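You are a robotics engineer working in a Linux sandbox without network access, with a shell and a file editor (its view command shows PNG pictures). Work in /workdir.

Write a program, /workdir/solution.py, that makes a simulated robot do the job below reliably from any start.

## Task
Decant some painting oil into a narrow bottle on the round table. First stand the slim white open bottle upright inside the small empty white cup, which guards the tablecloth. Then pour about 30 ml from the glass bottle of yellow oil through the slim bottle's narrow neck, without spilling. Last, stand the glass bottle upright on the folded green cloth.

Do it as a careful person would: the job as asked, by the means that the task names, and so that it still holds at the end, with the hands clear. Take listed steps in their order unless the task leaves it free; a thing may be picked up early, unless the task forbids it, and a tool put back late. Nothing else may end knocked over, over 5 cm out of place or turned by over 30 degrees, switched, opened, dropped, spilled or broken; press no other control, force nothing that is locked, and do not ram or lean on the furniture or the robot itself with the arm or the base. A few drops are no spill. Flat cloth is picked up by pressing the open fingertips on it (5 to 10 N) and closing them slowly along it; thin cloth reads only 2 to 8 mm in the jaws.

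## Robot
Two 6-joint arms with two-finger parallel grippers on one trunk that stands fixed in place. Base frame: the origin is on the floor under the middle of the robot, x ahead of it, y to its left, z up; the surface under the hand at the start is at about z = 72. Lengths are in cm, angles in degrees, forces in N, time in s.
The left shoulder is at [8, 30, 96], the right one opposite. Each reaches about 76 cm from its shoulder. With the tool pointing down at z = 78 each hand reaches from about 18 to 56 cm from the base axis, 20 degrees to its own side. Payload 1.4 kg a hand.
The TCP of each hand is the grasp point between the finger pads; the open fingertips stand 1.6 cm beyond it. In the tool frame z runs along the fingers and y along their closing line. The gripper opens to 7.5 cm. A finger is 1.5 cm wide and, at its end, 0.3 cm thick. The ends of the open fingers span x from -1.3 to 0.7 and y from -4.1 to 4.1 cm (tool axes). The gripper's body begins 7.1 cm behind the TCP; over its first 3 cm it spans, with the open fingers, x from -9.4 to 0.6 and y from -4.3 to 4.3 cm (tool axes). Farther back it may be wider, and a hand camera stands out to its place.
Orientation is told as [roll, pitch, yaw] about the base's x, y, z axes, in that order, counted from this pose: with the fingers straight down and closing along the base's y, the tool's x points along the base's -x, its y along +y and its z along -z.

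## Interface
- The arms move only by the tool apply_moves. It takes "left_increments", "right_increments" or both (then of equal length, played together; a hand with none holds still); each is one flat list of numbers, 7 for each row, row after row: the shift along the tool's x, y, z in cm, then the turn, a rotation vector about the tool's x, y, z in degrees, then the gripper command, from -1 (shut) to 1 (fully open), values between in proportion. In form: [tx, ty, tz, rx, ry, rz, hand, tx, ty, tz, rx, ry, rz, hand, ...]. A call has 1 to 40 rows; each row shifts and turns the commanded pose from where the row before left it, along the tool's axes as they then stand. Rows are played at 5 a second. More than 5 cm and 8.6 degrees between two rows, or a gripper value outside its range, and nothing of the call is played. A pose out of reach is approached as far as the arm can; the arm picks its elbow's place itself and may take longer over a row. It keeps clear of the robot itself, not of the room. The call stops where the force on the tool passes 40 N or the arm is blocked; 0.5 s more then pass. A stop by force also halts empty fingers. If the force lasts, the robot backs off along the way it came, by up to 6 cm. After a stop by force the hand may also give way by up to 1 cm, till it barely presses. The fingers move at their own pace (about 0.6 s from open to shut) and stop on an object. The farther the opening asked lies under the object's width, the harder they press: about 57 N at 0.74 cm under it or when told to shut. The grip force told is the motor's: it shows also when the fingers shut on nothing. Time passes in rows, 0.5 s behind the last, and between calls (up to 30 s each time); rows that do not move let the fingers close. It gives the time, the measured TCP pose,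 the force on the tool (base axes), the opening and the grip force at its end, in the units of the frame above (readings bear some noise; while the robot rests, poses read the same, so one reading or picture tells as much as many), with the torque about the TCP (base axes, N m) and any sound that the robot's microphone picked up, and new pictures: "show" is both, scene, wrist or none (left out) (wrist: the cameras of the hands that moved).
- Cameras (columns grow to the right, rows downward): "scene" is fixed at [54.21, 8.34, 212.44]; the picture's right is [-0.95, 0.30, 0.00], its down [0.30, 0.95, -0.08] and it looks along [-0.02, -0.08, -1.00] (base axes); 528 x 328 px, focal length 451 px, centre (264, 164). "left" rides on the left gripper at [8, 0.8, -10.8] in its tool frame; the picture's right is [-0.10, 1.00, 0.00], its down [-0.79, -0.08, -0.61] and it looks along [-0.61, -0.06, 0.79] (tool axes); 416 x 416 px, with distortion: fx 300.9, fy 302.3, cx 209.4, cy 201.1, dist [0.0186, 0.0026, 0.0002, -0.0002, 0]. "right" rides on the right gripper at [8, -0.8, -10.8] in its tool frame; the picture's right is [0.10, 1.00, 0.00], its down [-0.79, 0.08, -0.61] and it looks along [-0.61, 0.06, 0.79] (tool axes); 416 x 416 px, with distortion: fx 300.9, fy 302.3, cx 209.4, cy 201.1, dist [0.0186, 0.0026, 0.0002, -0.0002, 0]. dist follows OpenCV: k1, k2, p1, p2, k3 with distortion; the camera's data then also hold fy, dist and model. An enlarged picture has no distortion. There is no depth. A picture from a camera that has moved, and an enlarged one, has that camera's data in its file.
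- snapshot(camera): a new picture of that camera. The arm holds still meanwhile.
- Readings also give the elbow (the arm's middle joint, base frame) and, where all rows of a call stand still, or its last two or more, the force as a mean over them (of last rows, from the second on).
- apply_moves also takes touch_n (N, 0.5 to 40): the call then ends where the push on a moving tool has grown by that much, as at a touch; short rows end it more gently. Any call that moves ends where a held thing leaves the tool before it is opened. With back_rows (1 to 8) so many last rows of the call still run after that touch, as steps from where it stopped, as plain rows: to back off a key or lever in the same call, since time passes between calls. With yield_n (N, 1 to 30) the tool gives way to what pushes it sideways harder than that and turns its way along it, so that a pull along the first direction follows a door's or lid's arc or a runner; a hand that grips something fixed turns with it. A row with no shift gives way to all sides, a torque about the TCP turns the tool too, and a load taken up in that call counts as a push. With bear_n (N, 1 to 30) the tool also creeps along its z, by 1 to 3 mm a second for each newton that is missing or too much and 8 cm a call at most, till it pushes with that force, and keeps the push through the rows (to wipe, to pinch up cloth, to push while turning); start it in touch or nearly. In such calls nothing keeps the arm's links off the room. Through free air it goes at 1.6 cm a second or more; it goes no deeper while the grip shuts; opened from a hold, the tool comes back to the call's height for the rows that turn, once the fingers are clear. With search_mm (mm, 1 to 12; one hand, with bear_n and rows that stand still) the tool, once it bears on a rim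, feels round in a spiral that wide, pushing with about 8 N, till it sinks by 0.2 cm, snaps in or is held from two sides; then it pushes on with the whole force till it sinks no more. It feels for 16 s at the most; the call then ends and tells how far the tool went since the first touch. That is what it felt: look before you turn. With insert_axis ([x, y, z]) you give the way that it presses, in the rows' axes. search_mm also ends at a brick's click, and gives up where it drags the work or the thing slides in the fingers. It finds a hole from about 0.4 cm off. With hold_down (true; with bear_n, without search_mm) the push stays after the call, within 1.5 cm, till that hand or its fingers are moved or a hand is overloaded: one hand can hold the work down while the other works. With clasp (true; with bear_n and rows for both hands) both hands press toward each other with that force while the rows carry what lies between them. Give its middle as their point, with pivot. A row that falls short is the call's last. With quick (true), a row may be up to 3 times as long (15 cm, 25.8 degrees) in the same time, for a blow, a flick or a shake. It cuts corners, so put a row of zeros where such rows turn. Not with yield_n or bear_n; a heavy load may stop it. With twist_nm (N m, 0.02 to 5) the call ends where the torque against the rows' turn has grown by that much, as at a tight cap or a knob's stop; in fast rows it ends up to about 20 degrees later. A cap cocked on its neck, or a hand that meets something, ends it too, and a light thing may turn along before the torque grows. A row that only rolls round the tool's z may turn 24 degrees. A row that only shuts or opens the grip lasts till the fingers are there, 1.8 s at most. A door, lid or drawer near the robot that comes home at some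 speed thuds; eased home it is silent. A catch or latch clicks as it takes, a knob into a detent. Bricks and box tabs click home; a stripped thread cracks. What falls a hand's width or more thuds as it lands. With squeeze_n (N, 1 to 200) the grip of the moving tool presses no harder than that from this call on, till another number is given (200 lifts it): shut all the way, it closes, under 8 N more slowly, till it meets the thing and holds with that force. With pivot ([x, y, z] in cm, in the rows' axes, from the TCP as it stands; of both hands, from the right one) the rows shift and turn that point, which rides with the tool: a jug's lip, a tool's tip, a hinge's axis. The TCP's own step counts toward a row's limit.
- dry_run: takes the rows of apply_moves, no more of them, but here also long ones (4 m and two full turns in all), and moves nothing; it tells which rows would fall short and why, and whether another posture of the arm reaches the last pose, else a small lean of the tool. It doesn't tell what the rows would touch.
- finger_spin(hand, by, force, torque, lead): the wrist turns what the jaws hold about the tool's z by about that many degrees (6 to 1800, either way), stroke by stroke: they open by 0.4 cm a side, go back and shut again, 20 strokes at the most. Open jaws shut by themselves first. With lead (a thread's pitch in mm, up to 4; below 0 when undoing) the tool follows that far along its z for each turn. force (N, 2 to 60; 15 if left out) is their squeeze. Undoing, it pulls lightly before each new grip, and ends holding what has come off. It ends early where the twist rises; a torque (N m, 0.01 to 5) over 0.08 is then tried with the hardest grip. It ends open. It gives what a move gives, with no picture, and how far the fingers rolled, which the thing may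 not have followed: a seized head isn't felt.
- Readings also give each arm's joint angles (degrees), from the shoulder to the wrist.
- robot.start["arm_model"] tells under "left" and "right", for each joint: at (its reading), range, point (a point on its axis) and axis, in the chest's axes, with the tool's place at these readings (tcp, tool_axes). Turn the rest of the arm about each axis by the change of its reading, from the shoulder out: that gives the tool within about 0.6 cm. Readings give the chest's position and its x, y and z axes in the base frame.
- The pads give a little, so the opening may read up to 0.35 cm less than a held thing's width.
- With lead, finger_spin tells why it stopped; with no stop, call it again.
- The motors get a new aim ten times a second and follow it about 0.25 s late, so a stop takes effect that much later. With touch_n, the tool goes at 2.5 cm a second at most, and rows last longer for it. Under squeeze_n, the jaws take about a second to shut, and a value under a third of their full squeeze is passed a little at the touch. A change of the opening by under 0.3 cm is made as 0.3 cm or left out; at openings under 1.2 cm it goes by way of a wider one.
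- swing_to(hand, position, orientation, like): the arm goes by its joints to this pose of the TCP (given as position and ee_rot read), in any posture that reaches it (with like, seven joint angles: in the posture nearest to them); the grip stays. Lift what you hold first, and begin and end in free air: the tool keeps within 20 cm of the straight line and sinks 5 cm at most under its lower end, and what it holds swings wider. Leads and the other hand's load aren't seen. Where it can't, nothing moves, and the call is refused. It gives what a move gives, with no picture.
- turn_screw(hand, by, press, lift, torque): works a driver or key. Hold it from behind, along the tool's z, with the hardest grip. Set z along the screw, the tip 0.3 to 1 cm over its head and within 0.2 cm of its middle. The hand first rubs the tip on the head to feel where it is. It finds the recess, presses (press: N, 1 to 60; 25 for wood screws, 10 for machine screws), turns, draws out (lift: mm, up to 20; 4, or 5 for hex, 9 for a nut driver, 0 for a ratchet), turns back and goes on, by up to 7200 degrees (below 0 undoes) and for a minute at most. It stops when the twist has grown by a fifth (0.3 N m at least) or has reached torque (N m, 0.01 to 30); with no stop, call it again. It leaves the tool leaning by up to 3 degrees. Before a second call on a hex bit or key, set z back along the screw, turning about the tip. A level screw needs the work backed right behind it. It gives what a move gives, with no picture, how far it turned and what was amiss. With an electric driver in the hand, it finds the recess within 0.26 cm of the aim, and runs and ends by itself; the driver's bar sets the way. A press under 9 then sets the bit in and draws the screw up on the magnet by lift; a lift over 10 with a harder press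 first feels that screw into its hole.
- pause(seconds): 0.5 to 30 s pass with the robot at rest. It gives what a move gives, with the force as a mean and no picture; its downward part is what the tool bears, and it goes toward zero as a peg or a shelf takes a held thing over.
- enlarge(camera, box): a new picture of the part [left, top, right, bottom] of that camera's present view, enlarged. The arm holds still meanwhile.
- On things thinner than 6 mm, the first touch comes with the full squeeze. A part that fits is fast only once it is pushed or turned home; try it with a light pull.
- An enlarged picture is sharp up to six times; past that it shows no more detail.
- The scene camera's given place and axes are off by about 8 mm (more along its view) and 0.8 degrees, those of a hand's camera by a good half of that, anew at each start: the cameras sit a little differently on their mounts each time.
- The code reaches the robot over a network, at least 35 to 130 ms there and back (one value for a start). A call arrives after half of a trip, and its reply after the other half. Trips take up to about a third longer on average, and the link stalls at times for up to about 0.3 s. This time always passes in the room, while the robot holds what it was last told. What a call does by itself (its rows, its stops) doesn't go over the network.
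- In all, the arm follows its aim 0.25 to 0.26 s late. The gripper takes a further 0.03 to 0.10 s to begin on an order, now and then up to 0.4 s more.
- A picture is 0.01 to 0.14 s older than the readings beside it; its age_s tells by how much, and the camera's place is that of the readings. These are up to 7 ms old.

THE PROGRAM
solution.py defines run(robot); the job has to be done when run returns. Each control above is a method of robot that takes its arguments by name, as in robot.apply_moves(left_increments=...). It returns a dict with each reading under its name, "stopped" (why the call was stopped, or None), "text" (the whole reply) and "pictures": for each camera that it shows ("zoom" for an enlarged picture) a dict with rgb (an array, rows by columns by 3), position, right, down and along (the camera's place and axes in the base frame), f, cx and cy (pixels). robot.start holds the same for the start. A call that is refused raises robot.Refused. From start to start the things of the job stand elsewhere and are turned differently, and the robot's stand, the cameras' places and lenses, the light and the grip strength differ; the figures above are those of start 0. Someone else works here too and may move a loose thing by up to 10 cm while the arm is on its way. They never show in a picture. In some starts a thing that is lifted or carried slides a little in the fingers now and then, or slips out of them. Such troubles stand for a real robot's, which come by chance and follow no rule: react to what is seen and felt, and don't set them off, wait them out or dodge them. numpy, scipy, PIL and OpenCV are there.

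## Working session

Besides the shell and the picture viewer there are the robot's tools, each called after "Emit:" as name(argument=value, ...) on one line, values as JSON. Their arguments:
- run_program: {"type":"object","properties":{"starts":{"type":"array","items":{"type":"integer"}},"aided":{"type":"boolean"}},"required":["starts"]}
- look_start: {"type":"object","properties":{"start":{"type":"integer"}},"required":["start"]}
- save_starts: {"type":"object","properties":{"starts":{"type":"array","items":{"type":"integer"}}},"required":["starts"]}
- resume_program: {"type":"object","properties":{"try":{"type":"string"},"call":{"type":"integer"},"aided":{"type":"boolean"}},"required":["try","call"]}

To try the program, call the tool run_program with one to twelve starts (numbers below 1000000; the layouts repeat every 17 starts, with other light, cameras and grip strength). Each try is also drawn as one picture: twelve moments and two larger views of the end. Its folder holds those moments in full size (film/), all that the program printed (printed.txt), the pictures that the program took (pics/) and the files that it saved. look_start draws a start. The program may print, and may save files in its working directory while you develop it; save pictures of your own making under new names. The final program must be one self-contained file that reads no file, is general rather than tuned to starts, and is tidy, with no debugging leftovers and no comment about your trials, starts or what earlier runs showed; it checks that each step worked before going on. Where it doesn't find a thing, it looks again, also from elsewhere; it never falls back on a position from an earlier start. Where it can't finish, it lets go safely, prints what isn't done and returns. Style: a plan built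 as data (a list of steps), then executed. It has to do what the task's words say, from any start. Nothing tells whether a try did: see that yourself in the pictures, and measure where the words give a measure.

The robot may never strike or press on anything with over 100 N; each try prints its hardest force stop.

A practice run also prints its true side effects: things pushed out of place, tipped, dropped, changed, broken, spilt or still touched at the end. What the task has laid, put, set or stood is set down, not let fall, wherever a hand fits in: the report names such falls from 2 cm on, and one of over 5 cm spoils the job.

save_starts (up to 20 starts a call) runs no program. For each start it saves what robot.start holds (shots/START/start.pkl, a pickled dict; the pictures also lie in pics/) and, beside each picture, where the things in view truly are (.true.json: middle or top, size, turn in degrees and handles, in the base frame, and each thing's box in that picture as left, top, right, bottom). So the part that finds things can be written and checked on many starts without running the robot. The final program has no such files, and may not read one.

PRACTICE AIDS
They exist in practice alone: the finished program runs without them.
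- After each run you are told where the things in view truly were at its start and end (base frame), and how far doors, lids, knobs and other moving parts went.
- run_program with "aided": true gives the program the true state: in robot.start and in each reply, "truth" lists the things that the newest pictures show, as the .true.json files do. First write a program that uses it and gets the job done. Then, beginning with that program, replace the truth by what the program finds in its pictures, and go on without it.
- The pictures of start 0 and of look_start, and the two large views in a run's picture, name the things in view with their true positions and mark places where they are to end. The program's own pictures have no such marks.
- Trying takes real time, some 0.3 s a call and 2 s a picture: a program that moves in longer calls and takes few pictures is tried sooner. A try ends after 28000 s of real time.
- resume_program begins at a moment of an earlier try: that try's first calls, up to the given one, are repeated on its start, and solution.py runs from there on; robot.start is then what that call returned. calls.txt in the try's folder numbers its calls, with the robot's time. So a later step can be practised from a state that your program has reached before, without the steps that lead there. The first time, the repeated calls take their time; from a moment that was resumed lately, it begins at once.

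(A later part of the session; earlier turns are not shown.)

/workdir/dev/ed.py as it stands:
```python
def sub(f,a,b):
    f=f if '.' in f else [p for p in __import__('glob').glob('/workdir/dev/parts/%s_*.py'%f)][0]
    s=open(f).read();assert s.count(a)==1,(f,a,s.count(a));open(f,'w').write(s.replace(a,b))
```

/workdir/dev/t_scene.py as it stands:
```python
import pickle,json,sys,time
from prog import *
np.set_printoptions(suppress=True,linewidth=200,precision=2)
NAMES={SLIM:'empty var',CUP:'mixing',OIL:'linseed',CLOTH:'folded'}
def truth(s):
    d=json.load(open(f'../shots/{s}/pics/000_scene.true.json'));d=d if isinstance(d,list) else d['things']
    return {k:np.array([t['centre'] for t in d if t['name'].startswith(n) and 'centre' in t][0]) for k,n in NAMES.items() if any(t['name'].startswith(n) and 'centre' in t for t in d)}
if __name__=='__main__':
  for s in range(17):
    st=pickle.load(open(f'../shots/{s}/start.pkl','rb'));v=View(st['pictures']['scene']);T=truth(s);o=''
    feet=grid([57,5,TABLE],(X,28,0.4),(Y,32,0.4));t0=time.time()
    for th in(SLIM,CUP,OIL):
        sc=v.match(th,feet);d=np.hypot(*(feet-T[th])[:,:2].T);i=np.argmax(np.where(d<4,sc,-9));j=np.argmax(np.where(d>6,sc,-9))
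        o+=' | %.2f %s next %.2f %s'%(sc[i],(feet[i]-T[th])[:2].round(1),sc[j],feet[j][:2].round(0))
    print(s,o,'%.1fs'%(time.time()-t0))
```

```bash
cd /workdir/dev; cat parts/f_pour.py parts/g_job.py
```

```text
# ---------------------------------------------------------------- pouring

BORE_HEIGHTS = np.arange(0.375, OIL_HEIGHT, 0.05)
BORE_RADII = np.interp(BORE_HEIGHTS, (8.55, 10.02, 11.87), (2.74, 2.47, 1.14))


def volume_below(tilt, level):
    """The oil in the tilted bottle when its surface lies level cm above the collar's middle."""
    depth = np.clip((level - (BORE_HEIGHTS - COLLAR_HEIGHT) * cos(tilt)) / sin(tilt) / BORE_RADII, -1, 1)
    return 0.05 * np.sum(BORE_RADII ** 2 * (np.pi - np.arccos(depth) + depth * np.sqrt(1 - depth ** 2)))


def brim(tilt):
    """The level at which oil reaches the lip."""
    return (OIL_HEIGHT - COLLAR_HEIGHT) * cos(tilt) - BORE_RADII[-1] * sin(tilt)


def tilt_for(volume, head):
    """The tilt at which this much oil stands head cm above the lip."""
    tilts = np.arange(110, 30, -2.0)
    return float(np.interp(volume, [volume_below(t, brim(t) + head) for t in tilts], tilts))


def lip_of(bottle):
    axis = bottle.R[:, 2]
    return bottle.at(OIL_HEIGHT) + 1.2 * unit(axis * axis[2] - UP)


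class Pour:
    """The oil bottle over the slim one. The pouring hand's camera keeps the lip over the mouth;
    the other hand's camera reads the oil's level on the bottle's shoulder."""

    GAP, SHORT = 1.35, 0.45                 # the lip's place: above the mouth, and short of its middle
    DROOP, HOVER = 0.7, 2.6                 # the loaded hand lies lower than it reads; it arrives this high
    REACH = 70.0                            # the farthest that the mouth should be from the shoulder
    STILL, TRICKLE, STREAM = -0.15, 0.3, 0.95       # heights of the oil above the lip

    def __init__(self, table, arm, watcher):
        self.table, self.arm, self.watcher = table, arm, watcher
        height = table.origins[OIL][2] + CUP_FLOOR + SLIM_HEIGHT + self.DROOP
        self.mouth = np.array([*table.places[SLIM][:2], height])
        self.course, self.twist, self.first_tilt = table.choose(arm, self._stances(), "pour", spare=(SLIM,))
        self.tilt, self.rise = self.first_tilt, self.HOVER
        self.overview = self.collar_offset = self.full = None
        self.poured = 0.0

    def _stances(self):
        for course, twist, first in product(range(110, 200, 5), range(-5, 36, 5), (52, 58, 64)):
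            poses = [self._hand_pose(course, twist, *stage) for stage in ((first, self.HOVER), (70, 2), (90, 0))]
            yield abs(twist - 5) / 80 + abs(course - 150) / 150 + (first - 52) / 40, poses, (course, twist, first)

    def _hand_pose(self, course, twist, tilt, rise):
        """The bottle's top points toward the heading course, the hand beside it and raised by twist."""
        bottle = Pose(R=turn(course * UP) @ turn(tilt * Y) @ turn((90 + twist) * UP))
        lip = self.mouth + (self.GAP + rise) * UP - self.SHORT * heading(course)
        return bottle.moved(lip - lip_of(bottle)) @ self.arm.grasp.inverse()

    def post_watcher(self):
        """Set the other hand's camera a little below the oil's surface, looking at the bottle's shoulder."""
        def options():
            target = self.table.places[SLIM] + (SLIM_HEIGHT - 0.3) * UP - 2.5 * heading(self.course)
            pouring = self.arm.spheres(self.arm.joints(self._hand_pose(self.course, self.twist, 80, 0)))
            for angle, distance in product(range(25, 71, 5), (27, 29, 31, 34)):
                pose = self.watcher.aiming(target + distance * heading(self.course - angle), target, -5)
                body = self.watcher.spheres(self.watcher.joints(pose))
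                gap = (cdist(body[:, :3], pouring[:, :3]) - body[:, 3:] - pouring[:, 3]).min()
                yield abs(angle - 50) / 40 + abs(distance - 29) / 20 + max(0, 7 - gap) / 2, [pose], pose

        self.table.travel(self.watcher, self.table.choose(self.watcher, options(), "watch"))

    def approach(self):
        self.overview = self.watcher.view()
        self.table.travel(self.arm, self._hand_pose(self.course, self.twist, self.tilt, self.rise))
        try:
            self.aim(2.4)
        except Trouble:
            self.tip(self.tilt, self.HOVER / 2)
            self.aim(3.0)

    def tip(self, tilt, rise=0.0, swing=1.5):
        """Turn the bottle about its lip, which ends rise cm above its pouring place."""
        n = int(max(abs(tilt - self.tilt) / swing, abs(rise - self.rise) / 0.5)) + 1
        steps = np.linspace((self.tilt, self.rise), (tilt, rise), n + 1)[1:]
        self.arm.follow([self.arm.joints(self._hand_pose(self.course, self.twist, *step)) for step in steps])
        self.tilt, self.rise = tilt, rise

    def aim(self, half=0.6):
        """Find collar and mouth anew; returns how far, sideways, the lip is from its place."""
        view = self.arm.view()
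        track_collar(self.arm, view)
        expected = Pose(self.mouth - SLIM_HEIGHT * UP)
        neck = view.locate(NECK, expected, self.mouth, (half, half, half, 3), *box(half, half, max(0.15, half / 14)))
        self.mouth = neck.seen.at(SLIM_HEIGHT)
        return apart(lip_of(self.arm.load), self.mouth - self.SHORT * heading(self.course))

    def gauge(self):
        """The volume of the oil in the bottle."""
        half, offset = 0.8, self.collar_offset
        if offset is None:
            half, offset = 2.0, self.table.places[SLIM] + SLIM_HEIGHT * UP - self.mouth
        view = self.watcher.view(self.overview.frame(self.arm.load.at(10.5) + offset, 5.5))
        expected, self.collar_offset = self.arm.load.moved(offset), None
        bottle = view.locate(BAND, expected, expected.at(COLLAR_HEIGHT), (0.3, 0.3, 0.5, 2),
                             (view.axes[0], half, 0.06), (view.axes[1], half, 0.06)).seen
        self.collar_offset = bottle.at(COLLAR_HEIGHT) - self.arm.load.at(COLLAR_HEIGHT)
        return volume_below(self.arm.load.tilt, oil_level(view, bottle))

    def measure(self):
        """Tilt on and come down until the oil stands just below the lip; returns its volume as read on the way."""
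        volumes = []
        for _ in range(16):
            volumes.append(self.gauge())
            ahead = tilt_for(max(volumes[-2:]), self.STILL) - self.tilt
            if ahead < 0.6 and self.rise == 0 and len(volumes) > 2 and np.std(volumes[-3:]) < 3:
                return float(np.median(volumes[-4:]))
            step = min(ahead, 5, max(ahead / 2, 1.5))
            self.tip(self.tilt + step, min(self.rise, 0.15 * max(0.0, ahead - step - 2)))
            self.aim(1.0)
        raise Trouble("the oil's level makes no sense")

    def centre(self):
        for _ in range(6):
            if self.aim(1.0) < 0.25:
                return
            self.tip(self.tilt)
        raise Trouble("the lip does not come over the mouth")

    def stream(self, amount):
        """Tilt on slowly until this much has left the bottle, or the lip is off its place."""
        left, flow = self.full - self.poured, 0.0
        for _ in range(45):
            pace = 0.0 if self.poured + 2.5 * flow > amount else 0.6 if self.poured > 3 else 1.0
            onward = max(self.tilt + pace, min(self.tilt + 2.5, tilt_for(left, self.TRICKLE)))
            self.tip(min(onward, tilt_for(left, self.STREAM)))
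            if self.aim() > 0.65:
                return
            gone = float(np.clip(left - self.gauge(), -3, 7))
            left, flow, self.poured = left - gone, (flow + gone) / 2, self.poured + gone
            if self.poured + flow / 2 > amount:
                return

    def run(self, dose):
        """Let a thin stream run, tilt back to measure at rest, and top up if need be."""
        self.full = self.measure()
        for _ in range(6):
            self.centre()
            try:
                self.stream(dose)
            except Trouble as trouble:
                print(f"pouring is broken off: {trouble}")
                if not self.arm.held:
                    raise
            self.tip(max(self.first_tilt, tilt_for(self.full - self.poured, self.STILL) - 6), swing=2.5)
            self.table.link.call("pause", seconds=1.5)
            self.poured = self.full - self.measure()
            if self.poured > dose - 3.5:
                return
        raise Trouble("the oil does not run")

    def withdraw(self):
        self.tip(min(self.tilt, self.first_tilt), self.HOVER + 1, swing=2.5)


def track_collar(arm, view):
    """Follow the oil bottle as it slides in the fingers, by its collar."""
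    load = arm.load
    x, y, z = load.R.T
    for spread, axes in (((0.5, 0.5, 0.5, 0.5), box(0.6, 0.6, 0.15)),
                         ((1, 1, 1, 5), ((x, 2, 0.15), (y, 1, 0.15), (z, 3, 0.3)))):
        with suppress(Trouble):
            seen, _, quality = view.locate(COLLAR, load, arm.pose.p, spread, *axes)
            slide = np.linalg.norm(seen.at(COLLAR_HEIGHT) - load.at(COLLAR_HEIGHT))
            if slide < 0.3 or quality > 0.7:
                if slide > 0.12:
                    arm.hold_at(seen)
                return
    raise Trouble("the oil bottle's collar is not clear to see")


def oil_level(view, bottle):
    """The height over the collar's middle of the sharp line on the shoulder that has amber below it."""
    axis = bottle.R[:, 2]
    side, up = unit(np.cross(UP, axis)), unit(UP - axis * axis[2])
    side *= np.sign(side @ (view.eye - bottle.p))
    shoulder = (BORE_HEIGHTS > 7.8) & (BORE_HEIGHTS < 11.5)
    h, r, levels = BORE_HEIGHTS[shoulder], BORE_RADII[shoulder], np.arange(-4.8, 1.0, 0.01)
    high = (levels[:, None] - (h - COLLAR_HEIGHT) * axis[2]) / up[2]
    wide = np.sqrt(np.maximum(r ** 2 - high ** 2, 0))
    line = bottle.p + h[:, None] * axis + high[..., None] * up + wide[..., None] * side
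    lines = line + np.linspace(-0.04, 0.04, 5)[:, None, None, None] * (h - h.mean())[:, None] * UP
    warm, red = (np.nan_to_num(view.sample(view.maps[colour], lines)) for colour in ("warm", "red"))

    def fall(strip, rows):
        return (np.roll(strip, rows, 1) - np.roll(strip, -rows, 1)) * (wide > 0.3)

    amber, edge = ramp(warm, 0, 0.14), np.tanh((fall(red, 5) / 0.06) ** 2)
    sharp = np.tanh(2 * fall(amber, 5)) + 1.5 * edge * (1 - np.roll(edge, 12, 1))
    oil_below = fall(ndimage.uniform_filter1d(amber, 70, 1), 35)
    scores = (sharp.mean(-1) * np.maximum(oil_below.mean(-1), 0)).max(0)
    if scores.max() < 0.2:
        raise Trouble("the oil's surface is not to be seen")
    return levels[scores.argmax()]


# ---------------------------------------------------------------- the job

def front_grasps(arm, point):
    """Fingers pointing away from the shoulder and slanting down, the camera below them."""
    for swerve, pitch in product(range(-40, 41, 10), range(45, 81, 5)):
        R = hand_axes(bearing(point - arm.base) + swerve, pitch)
        yield abs(swerve) / 100 + (pitch - 45) / 80, Pose(point, R)


def side_grasps(arm, point):
    """Fingers pointing to the robot's left and slanting down, the camera over the bottle's mouth."""
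    for yaw, slant in product(range(50, 141, 2), (42, 36, 48)):
        yield abs(slant - 42) / 20 + abs(yaw - 90) / 200, Pose(point, hand_axes(yaw + 180, slant - 90))


def holds_to_pour(arm):
    """Whether the held bottle's mouth points to the camera's side of the hand."""
    return arm.grasp.R[0, 2] > 0


def spots_around(place, radius):
    """Pairs of a penalty and a place to set something down."""
    return [(0.0, place)] + [(0.3, place + radius * heading(angle)) for angle in range(0, 360, 60)]


def track_slim(arm, view):
    """Follow the slim bottle as it turns in the fingers, by its flanks."""
    flanks = view.fit(SLIM_FLANKS, arm.load, arm.pose.p, (0.3, 0.3, 0.1, 6), 0.7)
    if flanks.quality > 0.6 and np.linalg.norm(flanks.seen.p - arm.load.p) > 0.7:
        arm.hold_at(flanks.seen)


class Job(Table):
    """The steps of the job, and what has been done of it."""

    def __init__(self, robot):
        super().__init__(robot)
        self.origins, self.stood, self.poured = {}, set(), 0.0
        self.attempts = {SLIM: [], OIL: []}     # grasps that came to nothing
        self.upset = self.clear = False
        self.leeway = 3.5           # how far the cup may still be shifted

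    def pick(self, arm, thing, grasps, lift):
        """Close in on a thing with a look at each stage, grip it and lift it."""
        def options(reluctance):
            for penalty, pose in grasps(arm, self.places[thing] + thing.grip_height * UP):
                penalty += reluctance * pose.angle_to(arm.pose)
                penalty += 0.4 * sum(pose.angle_to(other) < 15 for other in failed)
                penalty += self.hidden(arm, backed(pose, 2) @ arm.lens, pose.p, 3.0, (thing,)) / 2
                yield penalty, [backed(pose, 10), backed(pose, 5), pose, pose.moved(lift * UP)], pose

        def choose(reluctance):
            return self.choose(arm, options(reluctance), f"take the {thing.name}", spare=(thing,))

        self.inspect(arm, thing)
        failed = list(self.attempts[thing])
        grasp = choose(0)
        self.attempts[thing].append(grasp)
        for _ in range(4):
            self.travel(arm, backed(grasp, 10))
            arm.level_by(self.sight(arm, thing, 3.0, 1.5, 2.5).seen)
            grasp = choose(1 / 30)
            if grasp.angle_to(arm.pose) < 10 and np.linalg.norm(backed(grasp, 10).p - arm.pose.p) < 3:
                break
        else:
            raise Trouble(f"the hand does not line up with the {thing.name}")
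        grasp = grasp.moved(-self.places[thing])
        for distance, doubt in ((5, (1.5, 0.25, 1.0)), (0, (1.0, 0.2, 0.3))):
            arm.line(backed(grasp, distance).moved(self.places[thing]))
            arm.level_by(self.sight(arm, thing, *doubt).seen)
        arm.line(grasp.moved(self.places[thing]))
        arm.close_on(thing, Pose(self.places[thing]))
        self.attempts[thing].clear()
        self.origins[thing] = self.places.pop(thing)
        arm.line(arm.pose_at(arm.aim).moved(lift * UP), stride=0.8)

    def carry_to(self, arm, spots, height, spare=()):
        """Bring the held thing upright to height above one of the spots (penalty, foot), turned as suits the arm."""
        def options():
            for (penalty, foot), yaw in product(spots, range(0, 360, 4)):
                pose = Pose(foot, turn(yaw * UP)) @ arm.grasp.inverse()
                crosswise = abs(bearing(pose.R[:, 2]) - bearing(foot - arm.base))
                swing = np.abs(arm.joints(pose) - arm.aim).max()
                yield penalty + crosswise / 100 + max(0, swing - 90) / 30, [pose.moved(height * UP), pose.moved(3 * UP)], pose

        pose = self.choose(arm, options(), f"set the {arm.held.name} down", spare)
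        self.travel(arm, pose.moved(height * UP))

    def let_go(self, arm):
        self.shifted(arm.held, arm.load.p)
        arm.release()
        arm.back_off()

    def put_back(self, arm):
        origin = self.origins[arm.held]
        if arm.held is OIL and not holds_to_pour(arm):
            spots = list(self.free_spots(origin + 13 * heading(bearing(arm.base - origin))))
        else:
            spots = [(0.0, origin), *self.free_spots(origin)]
        self.carry_to(arm, spots, 6)
        arm.lower(arm.load.p[2] - TABLE - 2.5 * arm.slid)
        self.let_go(arm)

    def poor_holds(self):
        return [arm for arm in self.arms if arm.slid or arm.held is OIL and not holds_to_pour(arm)]

    def change_hold(self):
        self.put_back(self.poor_holds()[0])

    def pick_slim(self):
        self.pick(self.left, SLIM, front_grasps, 11.0)

    def lower_slim(self):
        arm = self.left
        self.inspect(arm, CUP, 28, 38, 10)
        track_slim(arm, arm.view())
        self.carry_to(arm, [(0, self.places[CUP] + CUP_FLOOR * UP)], 9.5, spare=(CUP,))
        arm.line(arm.pose_at(arm.aim).moved(-5.5 * UP), 0.6)
        self.centre_in_cup(arm)
        self.draw_cup_nearer(arm)
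        arm.lower(arm.load.p[2] - self.places[CUP][2] - CUP_FLOOR)
        self.nested = True
        self.let_go(arm)

    def centre_in_cup(self, arm):
        for allowance in (0.4, 0.45, 0.5, 0.6, 0.7, 0.8):
            view = arm.view()
            track_slim(arm, view)
            cup = view.locate(RIM, Pose(self.places[CUP]), arm.pose.p, (1, 1, 0.6, 0.5), *box(2, 1.2, 0.2))
            self.places[CUP] = cup.place
            if apart(cup.place, arm.load.p) < allowance:
                return
            arm.line(arm.over(cup.place), 0.4)
        raise Trouble("the slim bottle does not line up with the cup")

    def draw_cup_nearer(self, arm):
        """If the cup stands too far off to pour into, slide it a little with the slim bottle's foot."""
        cup, way = self.places[CUP], heading(bearing(self.right.base - self.places[CUP]))
        length = min(apart(cup, self.right.base) - Pour.REACH, self.leeway)
        if length > 0.8 and apart(cup + length * way, self.places[OIL]) > CUP.radius + OIL.radius + 3:
            self.leeway -= length
            down = (cup[2] + CUP_FLOOR + 1.1 - arm.load.p[2]) * UP
            start, end = arm.over(cup), arm.over(cup + length * way)
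            for pose in (start.moved(down), end.moved(down + CUP_PLAY * way), end):
                arm.line(pose, 0.3)
            self.shifted(CUP, cup + length * way)
            self.centre_in_cup(arm)

    def check_slim(self, arm):
        """See that the slim bottle stands upright in the cup."""
        view = arm.view()
        cup = self.sight(arm, CUP, 4, view=view)
        expected = Pose(cup.seen.at(CUP_FLOOR), cup.seen.R)
        bottle = view.locate(NECK, expected, expected.p, (0.7, 0.7, 0.2, 2), *box(1.5, 0, 0.3)).seen
        self.places[SLIM] = cup.place + (bottle.p - cup.seen.p) @ cup.seen.R
        if (cup.seen.inverse() @ bottle).tilt > 7:
            raise Trouble("the slim bottle leans in the cup")

    def confirm_slim(self):
        for distance, rise in ((29, 28), (33, 40), (33, 18)):
            self.take_viewpoint(self.left, self.places[CUP] + 8 * UP, distance, rise, 5, subject=(CUP, SLIM))
            try:
                self.check_slim(self.left)
            except Trouble as trouble:
                print(f"looking again: {trouble}")
                continue
            self.stood.add(SLIM)
            return
        self.nested = False
        self.unsure.add(SLIM)
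        raise Trouble("the slim bottle does not stand in the cup")

    def pick_oil(self):
        """Take the oil bottle from the side; if it stands too far off for that, from the front, to bring it nearer."""
        self.park(self.left)
        try:
            self.pick(self.right, OIL, side_grasps, 7.0)
        except OutOfReach:
            self.pick(self.right, OIL, front_grasps, 7.0)
        if not self.poor_holds():
            track_collar(self.right, self.right.view())

    def pour(self):
        self.watch()
        for _ in range(2):
            pour = Pour(self, self.right, self.left)
            pour.post_watcher()
            self.left.level_by(self.sight(self.left, CUP, 4).seen)
        pour = Pour(self, self.right, self.left)
        pour.approach()
        try:
            pour.run(DOSE - self.poured)
        finally:
            self.poured += pour.poured
            if self.right.held:
                pour.withdraw()

    def check_cloth(self):
        """See, past the hand, that no green has turned to bare tablecloth around the cloth, nor the reverse."""
        points = grid(self.places[CLOTH] - self.offset, (X, 18, 1), (Y, 18, 1))
        then, now = (view.sample(view.maps["green"], points) for view in (self.views[CLOTH], self.scene()))
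        if np.sum(then * now < -0.6) > 25:
            self.unsure.add(CLOTH)
            raise Trouble("the green cloth has been moved")

    def stand_oil(self):
        arm = self.right
        self.go_by(np.median([*self.misses.values()] or [self.offset], 0))
        self.watch()
        top = self.places[CLOTH] + CLOTH.height * UP
        self.carry_to(arm, spots_around(top + 0.7 * heading(bearing(self.CENTRE - top)), 2.0), 7)
        self.check_cloth()
        track_collar(arm, arm.view())
        arm.lower(arm.load.p[2] - TABLE - CLOTH.height)
        self.check_cloth()
        self.let_go(arm)
        if self.sight(arm, OIL, 2, 2).seen.tilt > 12:
            raise Trouble("the oil bottle does not stand upright")
        self.stood.add(OIL)

    def clear_hands(self):
        for arm in self.arms:
            if not arm.held:
                self.park(arm)
        self.clear = True

    def regroup(self):
        """After a setback: free the fingers, lift what is held and clear the view."""
        if OIL not in self.stood:
            self.stood.discard(SLIM)
        for arm in self.arms:
            if not arm.held and arm.grip == SHUT:
                arm.release()
            if arm.held:
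                clearance = TABLE + 9 - arm.load.p[2]
                if clearance > 0:
                    arm.line(arm.pose_at(arm.aim).moved(clearance * UP), 0.8)
                self.carry_to(arm, spots_around(arm.base * [0, 0.7, 0] + [37, 0, TABLE], 4.0), 12)
            else:
                if arm.pose.p[2] < TABLE + 16:
                    arm.back_off()
                self.park(arm)
        self.upset = False

    def give_up(self):
        for arm in self.arms:
            for act in (self.put_back,) * bool(arm.held) + (self.park,):
                try:
                    act(arm)
                except (Trouble, self.link.robot.Refused) as trouble:
                    print(f"the {arm.side} hand stays where it is: {trouble}")
                    break


class Step(NamedTuple):
    name: str
    act: Callable
    done: Callable


PLAN = [
    Step("free the hands after a setback", Job.regroup, lambda job: not job.upset),
    Step("find the things", Job.survey, lambda job: not job.missing()),
    Step("set a bottle down to take it anew", Job.change_hold, lambda job: not job.poor_holds()),
    Step("pick up the slim bottle", Job.pick_slim, lambda job: job.left.held is SLIM or job.nested),
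    Step("stand the slim bottle in the cup", Job.lower_slim, lambda job: job.nested),
    Step("see that it stands upright", Job.confirm_slim, lambda job: SLIM in job.stood),
    Step("pick up the oil bottle", Job.pick_oil, lambda job: job.right.held is OIL or OIL in job.stood),
    Step("pour 30 ml into the slim bottle", Job.pour, lambda job: job.poured > DOSE - 4),
    Step("stand the oil bottle on the cloth", Job.stand_oil, lambda job: OIL in job.stood),
    Step("take the hands clear", Job.clear_hands, lambda job: job.clear),
]


def run(robot):
    """Work at the first step of the plan that is not done, until all are or one keeps failing."""
    job, setbacks = Job(robot), Counter()
    while open_steps := [step for step in PLAN if not step.done(job)]:
        step = open_steps[0]
        if setbacks[step] >= 5:
            job.give_up()
            print("not done:", "; ".join(step.name for step in open_steps))
            return
        print(step.name)
        try:
            step.act(job)
        except (Trouble, robot.Refused) as trouble:
            print(f"setback: {trouble}")
            setbacks[step] += 1
            job.upset = True
    print(f"done, with about {job.poured:.0f} ml poured")
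```

```bash
cd /workdir/dev; cat harness.py stub.py t_harness.py build.sh ed.py t_grasp.py brief.py
```

```text
"""Runs prog.run with logging: trace.txt (text), trace.pkl (pictures and arguments), ov/*.png (overlays)."""
import pickle,os,sys,time,traceback
import prog
from prog import *
from draw import overlay
np.set_printoptions(suppress=True,linewidth=220,precision=2)
NAMES={SLIM:'empty var',CUP:'mixing',OIL:'linseed',CLOTH:'folded',NECK:'empty var',COLLAR:'linseed',BAND:'linseed',RIM:'mixing'}
class Proxy:
    Refused=None
    def __init__(s,r):
        s.r=r;s.start=r.start;s.Refused=r.Refused;s.truth={};s.n=0;s.clock=0;s.note(r.start)
    def note(s,rep):
        s.clock=rep.get('clock',s.clock)
        for t in rep.get('truth') or []:
            if 'centre' in t and t['name'].startswith(tuple(NAMES.values())):
                o=s.truth.get(t['name']);s.truth[t['name']]=t
                held=[a.held for a in ARMS if a.held]
                if o and not any(t['name'].startswith(NAMES[h]) for h in held):
                    d=np.subtract(t['centre'],o['centre'])
                    if np.linalg.norm(d)>0.5 or abs(t.get('tilt',0)-o.get('tilt',0))>3: log('MOVED',t['name'],np.array(o['centre']),'->',np.array(t['centre']),'tilt',t.get('tilt'))
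    def T(s,th):
        t=[t for k,t in s.truth.items() if k.startswith(NAMES.get(th,'?'))];return t[0] if t else None
    def __getattr__(s,k):
        f=getattr(s.r,k)
        def g(**kw):
            rep=f(**kw);s.n+=1;s.note(rep)
            if k not in KEYS: KEYS.add(k);log('KEYS',k,'right_position' in rep,'left_position' in rep,rep.get('right_ee_rot'))
            extra=[l for l in rep['text'].split('\n') if any(w in l for w in('reach','stopped','sound','heard','thud'))]
            if extra: log('   TEXT',*extra)
            return rep
        return g
KEYS=set();SC=[];LAST=[None];HELD=set();LOG=[];REC=[];ARMS=[];P=None
def log(*a): LOG.append('%d t%.0f '%((P.n,P.clock) if P else (0,0))+' '.join(('%.2f'%x if isinstance(x,float) else str(x)) for x in a))
def wrap(cls,name):
    def deco(f):
        old=getattr(cls,name);setattr(cls,name,lambda *a,**k:f(old,*a,**k))
    return deco
DONE=False
def install():
    @wrap(View,'__init__')
    def _(old,s,picture,correction=Pose()):
        old(s,picture,correction);LAST[0]=s;s.pic=picture;s.corr=correction;s.n=P.n;s.marks=[];REC.append(dict(n=P.n,pic=picture,corr=(correction.p,correction.R),marks=s.marks,truth=dict(P.truth)))
    @wrap(View,'fit')
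    def _(old,s,*a,**k):
        s.lastfit=old(s,*a,**k);s.fits=getattr(s,'fits',[])+[s.lastfit];return s.lastfit
    @wrap(View,'match')
    def _(old,s,*a,**k):
        r=old(s,*a,**k);s.lastscore=r.max();return r
    @wrap(View,'locate')
    def _(old,s,thing,expected,pivot,spread,*axes):
        s.fits=[];f=None
        try: f=old(s,thing,expected,pivot,spread,*axes);return f
        finally:
            f=f or max(s.fits,key=lambda x:x.quality);key=[k for k,v in vars(prog).items() if v is thing][0]
            s.marks.append(dict(thing=key,expected=(expected.p,expected.R),pivot=pivot,spread=spread,axes=axes,seen=(f.seen.p,f.seen.R),q=f.quality,score=s.lastscore))
            t=P.T(thing);tr=''
            if t and thing in(SLIM,CUP,OIL,RIM): tr='true-place %s'%(np.array([*t['centre'][:2],t['foot_top_z'][0]])-f.place)
            log('  see',key,'sc',float(s.lastscore),'q',float(f.quality),'(%s)'%' '.join('%.2f'%x.quality for x in s.fits),'d',f.place-expected.p,'lean',turn_vector(f.seen.R@expected.R.T).round(1),tr)
    @wrap(Arm,'__init__')
    def _(old,s,*a):
        old(s,*a);ARMS.append(s);log('mount',s.side,s.mount.p)
    @wrap(Arm,'follow')
    def _(old,s,path,learn=True):
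        try: return old(s,path,learn)
        finally: log(s.side[0],len(path),'at',s.pose.p.round(1),'err',s.pose.p-s.pose_at(path[-1]).p,'dq',(s.joints(s.pose)-path[-1]).round(1),'sl %.0f'%s.slack(path[-1]),'op',s.opening,*(('T',np.array(P.T(s.held)['centre']),P.T(s.held).get('tilt')) if s.held and P.T(s.held) else ()))
    @wrap(Arm,'_play')
    def _(old,s,commands,**k):
        try: return old(s,commands,**k)
        finally:
            if s.held is OIL and s.mass:
                c=commands[-1];r=s.link.readings
                log('  GAP %.1f cm %.1f'%(c.angle_to(s.reading),np.linalg.norm(c.p-s.reading.p)),'lead %.1f'%c.angle_to(s.chain(s.aim)[1]),'q',(s.joints(c@s.bend)-s.joints(s.pose)).round(1),'sag',s._sag(s.aim).round(1),'trim',s.trim[0,1:4].round(1),s.trim[1,1:4].round(1),'F',r['right_ft_force'])
    @wrap(Arm,'close_on')
    def _(old,s,*a):
        try: return old(s,*a)
        finally: log('GRIP',s.opening,s.grasp and s.grasp.inverse().p,'bend',turn_vector(s.bend.R))
    def where(s):
        return ['%s %s%s'%(t.name[:4],s.places[t][:2].round(1),'e%s'%(np.array(P.T(t)['centre'][:2])-s.places[t][:2]).round(1) if P.T(t) else '') for t in s.loose() if t in s.places]
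    @wrap(Table,'_search')
    def _(old,s,view,thing,*a):
        r=old(s,view,thing,*a);SC.append('%.2f'%r[0]);view.marks.append(dict(spot=r[1]-a[1],name=[k for k,v in vars(prog).items() if v is thing][0]));return r
    for nm in('survey','watch'):
        @wrap(Table,nm)
        def _(old,s,nm=nm):
            SC.clear()
            try: old(s)
            finally: log(nm,*SC,*where(s))
    prog.PLAN[1]=prog.PLAN[1]._replace(act=Table.survey)
    @wrap(Job,'check_cloth')
    def _(old,s):
        try: old(s)
        finally:
            pts=grid(s.places[CLOTH]-s.offset,(X,18,1),(Y,18,1));a,b=(v.sample(v.maps['green'],pts) for v in (s.views[CLOTH],LAST[0]))
            log('CLOTH changed',int(np.sum(a*b<-0.6)),'green',int(np.sum(b>0.5)),'true',P.T(CLOTH) and np.subtract(P.T(CLOTH)['centre'],P.T(OIL)['centre']));LAST[0].marks.append(dict(spot=s.places[CLOTH]-s.offset,name='CLOTH'))
    @wrap(Arm,'view')
    def _(old,s,frame=None):
        v=old(s,frame);t=s.held and P.T(s.held)
        if t and frame is None:
            h=(s.load.inverse()@np.array(t['centre']))-s.held.height/2*UP;log('  inhand true-own',h,'tilt',t['tilt'],'own %.0f'%s.load.tilt)
        return v
    oldt=prog.track_slim
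    def ts(arm,view):
        E=arm.load;oldt(arm,view);f=view.lastfit;log('  flanks q',float(f.quality),'foot',(f.seen.p-E.p)@E.R,'d',(f.place-E.p)@E.R)
    prog.track_slim=ts
    @wrap(Arm,'hold_at')
    def _(old,s,pose):
        g=s.grasp;old(s,pose)
        if g is not None and s.held in HELD:
            d=s.grasp.inverse().p-g.inverse().p
            if np.linalg.norm(d)>0.3 or g.angle_to(s.grasp)>2: log('SLID',s.held.name,d,float(g.angle_to(s.grasp)))
        HELD.add(s.held)
    @wrap(Pour,'aim')
    def _(old,s,*a):
        r=old(s,*a);B=s.arm.load;F=turn(s.course*UP);t,m=P.T(OIL),P.T(SLIM);tr=''
        if t and m:
            Bt=Pose(R=turn(bearing(B.R[:,2])*UP)@turn(t['tilt']*Y));Bt=Bt.moved(np.array(t['centre'])-Bt.at(7.15));tr='true %s tilt %s'%((lip_of(Bt)-m['centre']-7.5*UP)@F,t['tilt'])
        log('AIM gap',(lip_of(B)-s.mouth)@F,'tilt %.1f'%B.tilt,'mouth',s.mouth,tr);return r
    oldl=prog.oil_level
    def lvl(view,b):
        r=oldl(view,b);view.marks.append(dict(level=r,bottle=(b.p,b.R)));return r
    prog.oil_level=lvl
    @wrap(Pour,'gauge')
    def _(old,s):
        r=old(s);t=s.arm.load.tilt;L=LAST[0].marks[-1]['level'];log('GAUGE tilt %.1f level %.2f head %.2f V %.1f'%(t,L,L-brim(t),r),'off',s.collar_offset,'poured %.1f'%(s.full-r) if s.full else '');return r
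    @wrap(Pour,'approach')
    def _(old,s):
        log('STANCE',s.course,s.twist,s.first_tilt,'watch',s.watcher.pose@s.watcher.lens-s.table.places[SLIM]-15*UP);return old(s)
    prog.print=lambda *a:(log('##',*a),print(*a) if ':' in a[0] or a[0].startswith('done') else 0)
def run(robot):
    global P,DONE
    P=Proxy(robot);LOG.clear();REC.clear();ARMS.clear();HELD.clear()
    if not DONE:
        install();DONE=True
        if os.path.exists('/workdir/dev/extra.py'): exec(open('/workdir/dev/extra.py').read(),globals())
    try: prog.run(P)
    except Exception: log(traceback.format_exc());print(traceback.format_exc()[-300:])
    finally:
        open('trace.txt','w').write('\n'.join(LOG)+'\n');pickle.dump(REC,open('trace.pkl','wb'))
import sys
sys.path.insert(0,'/workdir/dev')
from harness import run
import pickle,json,os,harness
os.chdir('/tmp')
class R:
    start=pickle.load(open('/workdir/shots/0/start.pkl','rb'));Refused=KeyError
    j=json.load(open('/workdir/shots/0/pics/000_scene.true.json'));start['truth']=j if isinstance(j,list) else j['things']
    def snapshot(s,camera): return dict(s.start,text='')
    def apply_moves(s,**k): raise SystemExit(print('reached first move',harness.LOG))
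harness.run(R())
#!/bin/bash
cd /workdir/dev; cat parts/*.py > prog.py
def sub(f,a,b):
    f=f if '.' in f else [p for p in __import__('glob').glob('/workdir/dev/parts/%s_*.py'%f)][0]
    s=open(f).read();assert s.count(a)==1,(f,a,s.count(a));open(f,'w').write(s.replace(a,b))
import pickle,sys,time
from prog import *
from t_scene import truth
np.set_printoptions(suppress=True,linewidth=200,precision=0)
def parked(a): return a.joints(Pose(a.base*[0,1.1,0]+[31,0,TABLE+27],hand_axes(0,0)))
class Got(Exception): pass
for s in range(17):
    class R: start=pickle.load(open(f'../shots/{s}/start.pkl','rb'))
    T=truth(s);print('%2d'%s,end=' ')
    for th,side,gr,lift in((SLIM,0,front_grasps,11),(OIL,1,side_grasps,7)):
      for mode in('old','new','again'):
        J=Job(R);a=J.arms[side];J.places={t:np.array([*T[t][:2],TABLE]) for t in(CUP,CLOTH,OIL,SLIM)}
        if th is OIL: J.places[SLIM]=J.places[CUP].copy()
        for b in J.arms: b.aim=parked(b)
        H=J.hidden
        if mode=='old': J.hidden=lambda *a:0
        if mode=='again': J.attempts[th].append(g)
        J.inspect=lambda *a:0
        def tr(arm,pose): raise Got(pose)
        J.travel=tr;t0=time.time()
        try: J.pick(a,th,gr,lift)
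        except Got as e:
            g=backed(e.args[0],-10)
            print('y%4.0f p%3.0f s%3.0f r%.1f h%.1f |'%(bearing(g.R[:,2]),90+elevation(g.R[:,2]),min(a.slack(a.joints(backed(g,d))) for d in(0,10)),min(J.room(a,a.spheres(a.joints(backed(g,d))),(th,)) for d in(0,5,10)),H(a,backed(g,2)@a.lens,g.p,3,(th,))),end='')
        except Trouble: print('   none                  |',end='')
      print('|',end='')
    print('%.2f'%(time.time()-t0))
"""brief.py RUN...: the gist of traces."""
import sys,glob,re
import numpy as np
np.set_printoptions(suppress=True,precision=2,linewidth=200)
def nums(s): return [float(x) for x in re.findall(r'-?\d+\.?\d*',s)]
for run in sys.argv[1:]:
  for f in sorted(glob.glob(f'/workdir/runs/{run}*/trace.txt'),key=lambda f:nums(f)):
    L=open(f).read().split('\n');print('=====',f.split('/')[-2],*[l for l in L if re.match(r'\d+ t\d+',l)][-1].split()[:2],*[' '.join(l.split()[3:6]) for l in L if 'STANCE' in l],'grips',*['%.2f@%.1f'%(nums(l)[2],nums(l)[5]) for l in L if 'GRIP' in l and len(nums(l))>8])
    G=[];A=[];Q={};head=-9;first=None
    for l in L:
        if any(k in l for k in('MOVED','TEXT','Error','SLID','CLOTH ch')) or ('##' in l and ':' in l): print('  ',l[:170])
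        m=re.search(r'see (\w+) sc ([\d.]+) q ([\d.]+)',l)
        if m: Q.setdefault(m[1],[]).append((float(m[3]),float(m[2]),l.split()[0]))
        if 'GAUGE' in l and l[0].isdigit():
            G.append(nums(l[l.index('tilt'):]))
            if G[-1][2]>0.15 and last: A.append(last)
        if 'AIM' in l and 'true' in l and l[0].isdigit():
            v=nums(l[l.index('gap'):]);last=v[:4]+v[7:11];first=first or last
    print('   q',' '.join('%s %.2f@%s/%.2f'%(k,min(v)[0],min(v)[2],min(x[1] for x in v)) for k,v in Q.items()))
    g=np.array([nums(l[l.index(' q ['):])[:6] for l in L if ' GAP ' in l and l[0].isdigit()])
    if len(g): print('   rest j4 max %.1f norm max %.1f mean %.1f'%(np.abs(g[:,3]).max(),np.linalg.norm(g,axis=1).max(),np.linalg.norm(g,axis=1).mean()))
    if G: print('   V',' '.join('%.0f:%.0f'%(x[0],x[3]) for x in G),'maxhead %.2f'%max(x[2] for x in G))
    if A:
        a=np.array(A);print('   gap',a[:,4:7].mean(0),'min',a[:,4:7].min(0),'max',a[:,4:7].max(0),'true-own',(a[:,4:8]-a[:,:4]).mean(0),'first',np.array(first[4:7]))
```

```bash
cd /workdir/dev; ./build.sh; python t_grasp.py; python t_harness.py | cut -c1-300
```

```text
 0 y -11 p 50 s 20 r5.4 h0.0 |y -11 p 50 s 20 r5.4 h0.0 |y -11 p 65 s 30 r4.3 h0.0 ||y 108 p 48 s 12 r3.2 h0.0 |y 108 p 48 s 12 r3.2 h0.0 |y 108 p 48 s 12 r3.2 h0.0 ||0.26
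 1 y  -6 p 45 s 32 r3.8 h0.0 |y  -6 p 45 s 32 r3.8 h0.0 |y  -6 p 60 s 40 r4.0 h0.0 ||y 100 p 48 s 12 r3.3 h0.0 |y 100 p 48 s 12 r3.3 h0.0 |y 116 p 48 s 18 r3.3 h0.0 ||0.23
 2 y -17 p 50 s 23 r5.6 h0.0 |y -17 p 50 s 23 r5.6 h0.0 |y -37 p 50 s 21 r5.1 h0.0 ||y  92 p 48 s 15 r3.3 h0.0 |y  92 p 48 s 15 r3.3 h0.0 |y 108 p 48 s 15 r3.3 h0.0 ||0.26
 3 y -16 p 60 s 18 r4.5 h0.0 |y -16 p 60 s 18 r4.5 h0.0 |y -36 p 65 s 19 r5.1 h0.0 ||y  80 p 48 s  1 r3.3 h0.0 |y  80 p 48 s  1 r3.3 h0.0 |y  80 p 48 s  1 r3.3 h0.0 ||0.27
 4 y -15 p 65 s 18 r5.1 h0.0 |y -15 p 65 s 18 r5.1 h0.0 |y -35 p 70 s 18 r3.8 h0.0 ||y  90 p 48 s 25 r3.3 h0.0 |y  90 p 48 s 25 r3.3 h0.0 |y 106 p 48 s 12 r3.3 h0.0 ||0.23
 5 y -12 p 55 s 23 r4.0 h0.0 |y -12 p 55 s 23 r4.0 h0.0 |y -12 p 70 s 31 r3.8 h0.0 ||y  84 p 48 s  7 r3.3 h0.0 |y  84 p 48 s  7 r3.3 h0.0 |y  84 p 48 s  7 r3.3 h0.0 ||0.15
 6 y -16 p 50 s 20 r5.1 h0.0 |y -16 p 50 s 20 r5.1 h0.0 |y -16 p 70 s 32 r3.8 h0.0 ||y 104 p 48 s 14 r1.8 h0.0 |y 104 p 48 s 14 r1.8 h0.0 |y 104 p 48 s 14 r1.8 h0.0 ||0.33
 7 y -14 p 60 s 20 r4.4 h0.0 |y -14 p 60 s 20 r4.4 h0.0 |y -34 p 60 s 17 r3.6 h0.0 ||y 104 p 48 s 15 r3.3 h0.0 |y 104 p 48 s 15 r3.3 h0.0 |y 104 p 48 s 15 r3.3 h0.0 ||0.20
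 8 y -49 p 65 s 17 r4.0 h0.0 |y -49 p 65 s 17 r4.0 h0.0 |y -49 p 65 s 17 r4.0 h0.0 ||y 100 p 48 s 15 r3.1 h0.0 |y 100 p 48 s 15 r3.1 h0.0 |y 100 p 48 s 15 r3.1 h0.0 ||0.25
 9 y -27 p 45 s 31 r3.2 h0.0 |y -27 p 45 s 31 r3.2 h0.0 |y -47 p 45 s 29 r2.9 h0.0 ||y  88 p 48 s 11 r3.3 h0.0 |y  88 p 48 s 11 r3.3 h0.0 |y  88 p 48 s 11 r3.3 h0.0 ||0.19
10 y -22 p 50 s 22 r5.3 h0.0 |y -22 p 50 s 22 r5.3 h0.0 |y -42 p 50 s 20 r4.2 h0.0 ||y 102 p 48 s 12 r3.3 h0.0 |y 102 p 48 s 12 r3.3 h0.0 |y 102 p 48 s 12 r3.3 h0.0 ||0.14
11 y -28 p 65 s 20 r4.4 h0.0 |y -28 p 65 s 20 r4.4 h0.0 |y -48 p 70 s 17 r3.8 h0.0 ||y  90 p 48 s 13 r3.3 h0.0 |y  90 p 48 s 13 r3.3 h0.0 |y 106 p 48 s 14 r3.3 h0.0 ||0.13
12 y -58 p 45 s 37 r2.0 h0.0 |y -58 p 45 s 37 r2.0 h0.0 |y  -8 p 45 s 39 r1.7 h0.0 ||y 102 p 48 s 12 r3.3 h0.0 |y 102 p 48 s 12 r3.3 h0.0 |y 118 p 48 s 12 r3.3 h0.0 ||0.24
13 y -24 p 55 s 21 r0.8 h0.0 |y -24 p 55 s 21 r0.8 h0.0 |y -54 p 60 s 19 r1.3 h0.0 ||y  86 p 48 s  5 r2.4 h0.0 |y  86 p 48 s  5 r2.4 h0.0 |y  86 p 48 s  5 r2.4 h0.0 ||0.21
14 y -29 p 55 s 17 r3.4 h0.0 |y -29 p 55 s 17 r3.4 h0.0 |y -39 p 70 s 25 r3.8 h0.0 ||y  96 p 48 s 13 r3.3 h0.0 |y  96 p 48 s 13 r3.3 h0.0 |y  96 p 48 s 13 r3.3 h0.0 ||0.17
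15 y -14 p 45 s 21 r3.0 h0.0 |y -14 p 45 s 21 r3.0 h0.0 |y -14 p 60 s 32 r3.2 h0.0 ||y  98 p 48 s 13 r3.3 h0.0 |y  98 p 48 s 13 r3.3 h0.0 |y  98 p 48 s 13 r3.3 h0.0 ||0.18
16 y -24 p 45 s 26 r2.1 h0.0 |y -24 p 45 s 26 r2.1 h0.0 |y -64 p 50 s 22 r2.7 h0.0 ||y 102 p 48 s 13 r3.3 h0.0 |y 102 p 48 s 13 r3.3 h0.0 |y 102 p 48 s 13 r3.3 h0.0 ||0.19
reached first move ['0 t0   see FINGERS sc 0.97 q 0.99 (0.19 0.99) d [ 0.42  0.52 -0.37] lean [ 0. -0. -0.] ', '0 t0 mount left [ 0.41 -0.52 -0.37]', '0 t0   see FINGERS sc 0.98 q 0.99 (0.64 0.99) d [-0.34 -0.52  0.7 ] lean [-0. -0.  0.] ', '0 t0 mount right [-0.34  0.52  0.69]', '0 t0 ## find the t
```

```bash
cd /workdir/dev; cat > /tmp/e.py <<'E'
from ed import sub
sub('e','worth -= 2 * max(0, 1 - room / 3)','worth -= 2 * max(0, 1 - room / 3) + 2 * max(0, 1 - room / 1.5)')
E
PYTHONPATH=. python /tmp/e.py; ./build.sh; python t_grasp.py | sed -n '7p;13,14p;17p'; python -c "
from t_scene import truth
for s in (12,13,16): print(s,{t.name:v for t,v in truth(s).items()})
"; python t_stance.py | tail -20
```

```text
 6 y -16 p 50 s 20 r5.1 h0.0 |y -16 p 50 s 20 r5.1 h0.0 |y -16 p 70 s 32 r3.8 h0.0 ||y 104 p 48 s 14 r1.8 h0.0 |y 104 p 48 s 14 r1.8 h0.0 |y 104 p 48 s 14 r1.8 h0.0 ||0.17
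12 y -58 p 45 s 37 r2.0 h0.0 |y -58 p 45 s 37 r2.0 h0.0 |y  -8 p 45 s 39 r1.7 h0.0 ||y 102 p 48 s 12 r3.3 h0.0 |y 102 p 48 s 12 r3.3 h0.0 |y 118 p 48 s 12 r3.3 h0.0 ||0.19
13 y -64 p 65 s 17 r1.5 h0.0 |y -64 p 65 s 17 r1.5 h0.0 |y -64 p 65 s 17 r1.5 h0.0 ||y  86 p 48 s  5 r2.4 h0.0 |y  86 p 48 s  5 r2.4 h0.0 |y  86 p 48 s  5 r2.4 h0.0 ||0.23
16 y -24 p 45 s 26 r2.1 h0.0 |y -24 p 45 s 26 r2.1 h0.0 |y -64 p 50 s 22 r2.7 h0.0 ||y 102 p 48 s 13 r3.3 h0.0 |y 102 p 48 s 13 r3.3 h0.0 |y 102 p 48 s 13 r3.3 h0.0 ||0.19
12 {'slim bottle': array([51.2,  6.1, 79.5]), 'cup': array([55.3, 13.2, 75.5]), 'oil bottle': array([41.9,  1.3, 79.1]), 'green cloth': array([ 48.6, -15.7,  73. ])}
13 {'slim bottle': array([65.4,  3.7, 79.5]), 'cup': array([52.2,  2.7, 75.5]), 'oil bottle': array([60.2, -3.8, 79.1]), 'green cloth': array([ 47.4, -21.5,  73. ])}
16 {'slim bottle': array([60.2,  6.1, 79.5]), 'cup': array([64.5, 14.3, 75.5]), 'oil bottle': array([49. ,  3.5, 79.1]), 'green cloth': array([ 54.6, -16.7,  73. ])}
 0 [59.4 11.3] now 160 10 58 | 4.8 | 5: c170 sl  9 n4.8 | 15: c155 sl  9 n4.9 | 25: c145 sl 10 n4.6 | 35: c135 sl  6 n4.1 | 45: c125 sl-23 n3.5 |
 1 [56.1 16.1] now 165 10 58 | 4.8 | 5: c170 sl  7 n4.9 | 15: c160 sl  9 n4.9 | 25: c150 sl  9 n4.6 | 35: c135 sl  4 n4.0 | 45: c130 sl-23 n3.5 |
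 2 [55.9  3.5] now 170 5 52 | 4.5 | 5: c190 sl 11 n3.9 | 15: c180 sl 12 n4.2 | 25: c170 sl 12 n4.4 | 35: c135 sl 12 n4.2 | 45: c125 sl 10 n3.5 |
 3 [58.3  5.4] now 170 5 52 | 4.5 | 5: c180 sl 11 n4.3 | 15: c170 sl 12 n4.6 | 25: c150 sl 17 n4.7 | 35: c135 sl 12 n4.2 | 45: c125 sl  9 n3.6 |
 4 [64.6  1.1] now 150 15 52 | 4.7 | 5: c160 sl 10 n4.8 | 15: c150 sl 13 n4.8 | 25: c140 sl 12 n4.7 | 35: c125 sl  8 n4.1 | 45: c115 sl  3 n3.5 |
 5 [62.7  7.6] now 155 10 58 | 4.8 | 5: c165 sl  7 n4.8 | 15: c150 sl  9 n4.9 | 25: c140 sl  9 n4.6 | 35: c130 sl  4 n4.1 | 45: c120 sl-23 n3.5 |
 6 [58.   6.6] now 170 5 52 | 4.6 | 5: c180 sl 11 n4.4 | 15: c170 sl 12 n4.6 | 25: c145 sl 12 n4.6 | 35: c135 sl 11 n4.2 | 45: c130 sl 11 n3.7 |
 7 [62.6  9.1] now 150 15 58 | 4.7 | 5: c160 sl  6 n4.9 | 15: c150 sl  8 n4.9 | 25: c140 sl  7 n4.6 | 35: c125 sl  2 n3.9 | 45: c125 sl-23 n3.5 |
 8 [58.1  9.7] now 165 10 52 | 4.7 | 5: c175 sl 11 n4.6 | 15: c165 sl 12 n4.8 | 25: c145 sl 10 n4.6 | 35: c140 sl 11 n4.2 | 45: c125 sl  6 n3.5 |
 9 [66.8  6.7] now 150 5 64 | 4.9 | 5: c150 sl  2 n5.0 | 15: c140 sl  3 n4.9 | 25: c125 sl -2 n4.3 | 35: c110 sl-23 n3.5 | 45: c125 sl-23 n3.6 |
10 [61.1 17.5] now 150 5 64 | 4.9 | 5: c155 sl -1 n5.0 | 15: c140 sl -4 n4.7 | 25: c115 sl-23 n3.7 | 35: c120 sl-23 n3.5 | 45: c135 sl-23 n3.6 |
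11 [58.3  5.7] now 170 5 52 | 4.5 | 5: c180 sl 11 n4.3 | 15: c170 sl 12 n4.6 | 25: c150 sl 17 n4.7 | 35: c135 sl 12 n4.2 | 45: c130 sl 11 n3.7 |
12 [55.3 13.2] now 170 10 52 | 4.7 | 5: c180 sl 10 n4.6 | 15: c170 sl 11 n4.7 | 25: c150 sl 11 n4.6 | 35: c140 sl 10 n4.1 | 45: c130 sl  6 n3.5 |
13 [52.2  2.7] now 170 5 52 | 4.5 | 5: c195 sl 18 n3.7 | 15: c190 sl 14 n3.9 | 25: c185 sl  9 n4.0 | 35: c135 sl 12 n4.1 | 45: c130 sl 14 n3.6 |
14 [58.1  8.1] now 165 10 52 | 4.6 | 5: c175 sl 13 n4.6 | 15: c170 sl  9 n4.6 | 25: c145 sl 11 n4.6 | 35: c135 sl 10 n4.1 | 45: c130 sl  8 n3.7 |
15 [61.4  6.1] now 155 15 52 | 4.7 | 5: c170 sl 10 n4.6 | 15: c160 sl 10 n4.8 | 25: c145 sl 13 n4.7 | 35: c135 sl  9 n4.2 | 45: c120 sl  5 n3.5 |
16 [64.5 14.3] now 145 5 64 | 4.9 | 5: c145 sl -4 n5.0 | 15: c135 sl -5 n4.7 | 25: c110 sl-23 n3.6 | 35: c115 sl-23 n3.5 | 45: c130 sl-23 n3.6 |
```

```bash
cd /workdir/dev; ./build.sh; python t_harness.py | cut -c1-100; cp stub.py ../solution.py; ls extra.py
```

```text
reached first move ['0 t0   see FINGERS sc 0.97 q 0.99 (0.19 0.99) d [ 0.42  0.52 -0.37] lean [ 0. -
ls: cannot access 'extra.py': No such file or directory
```

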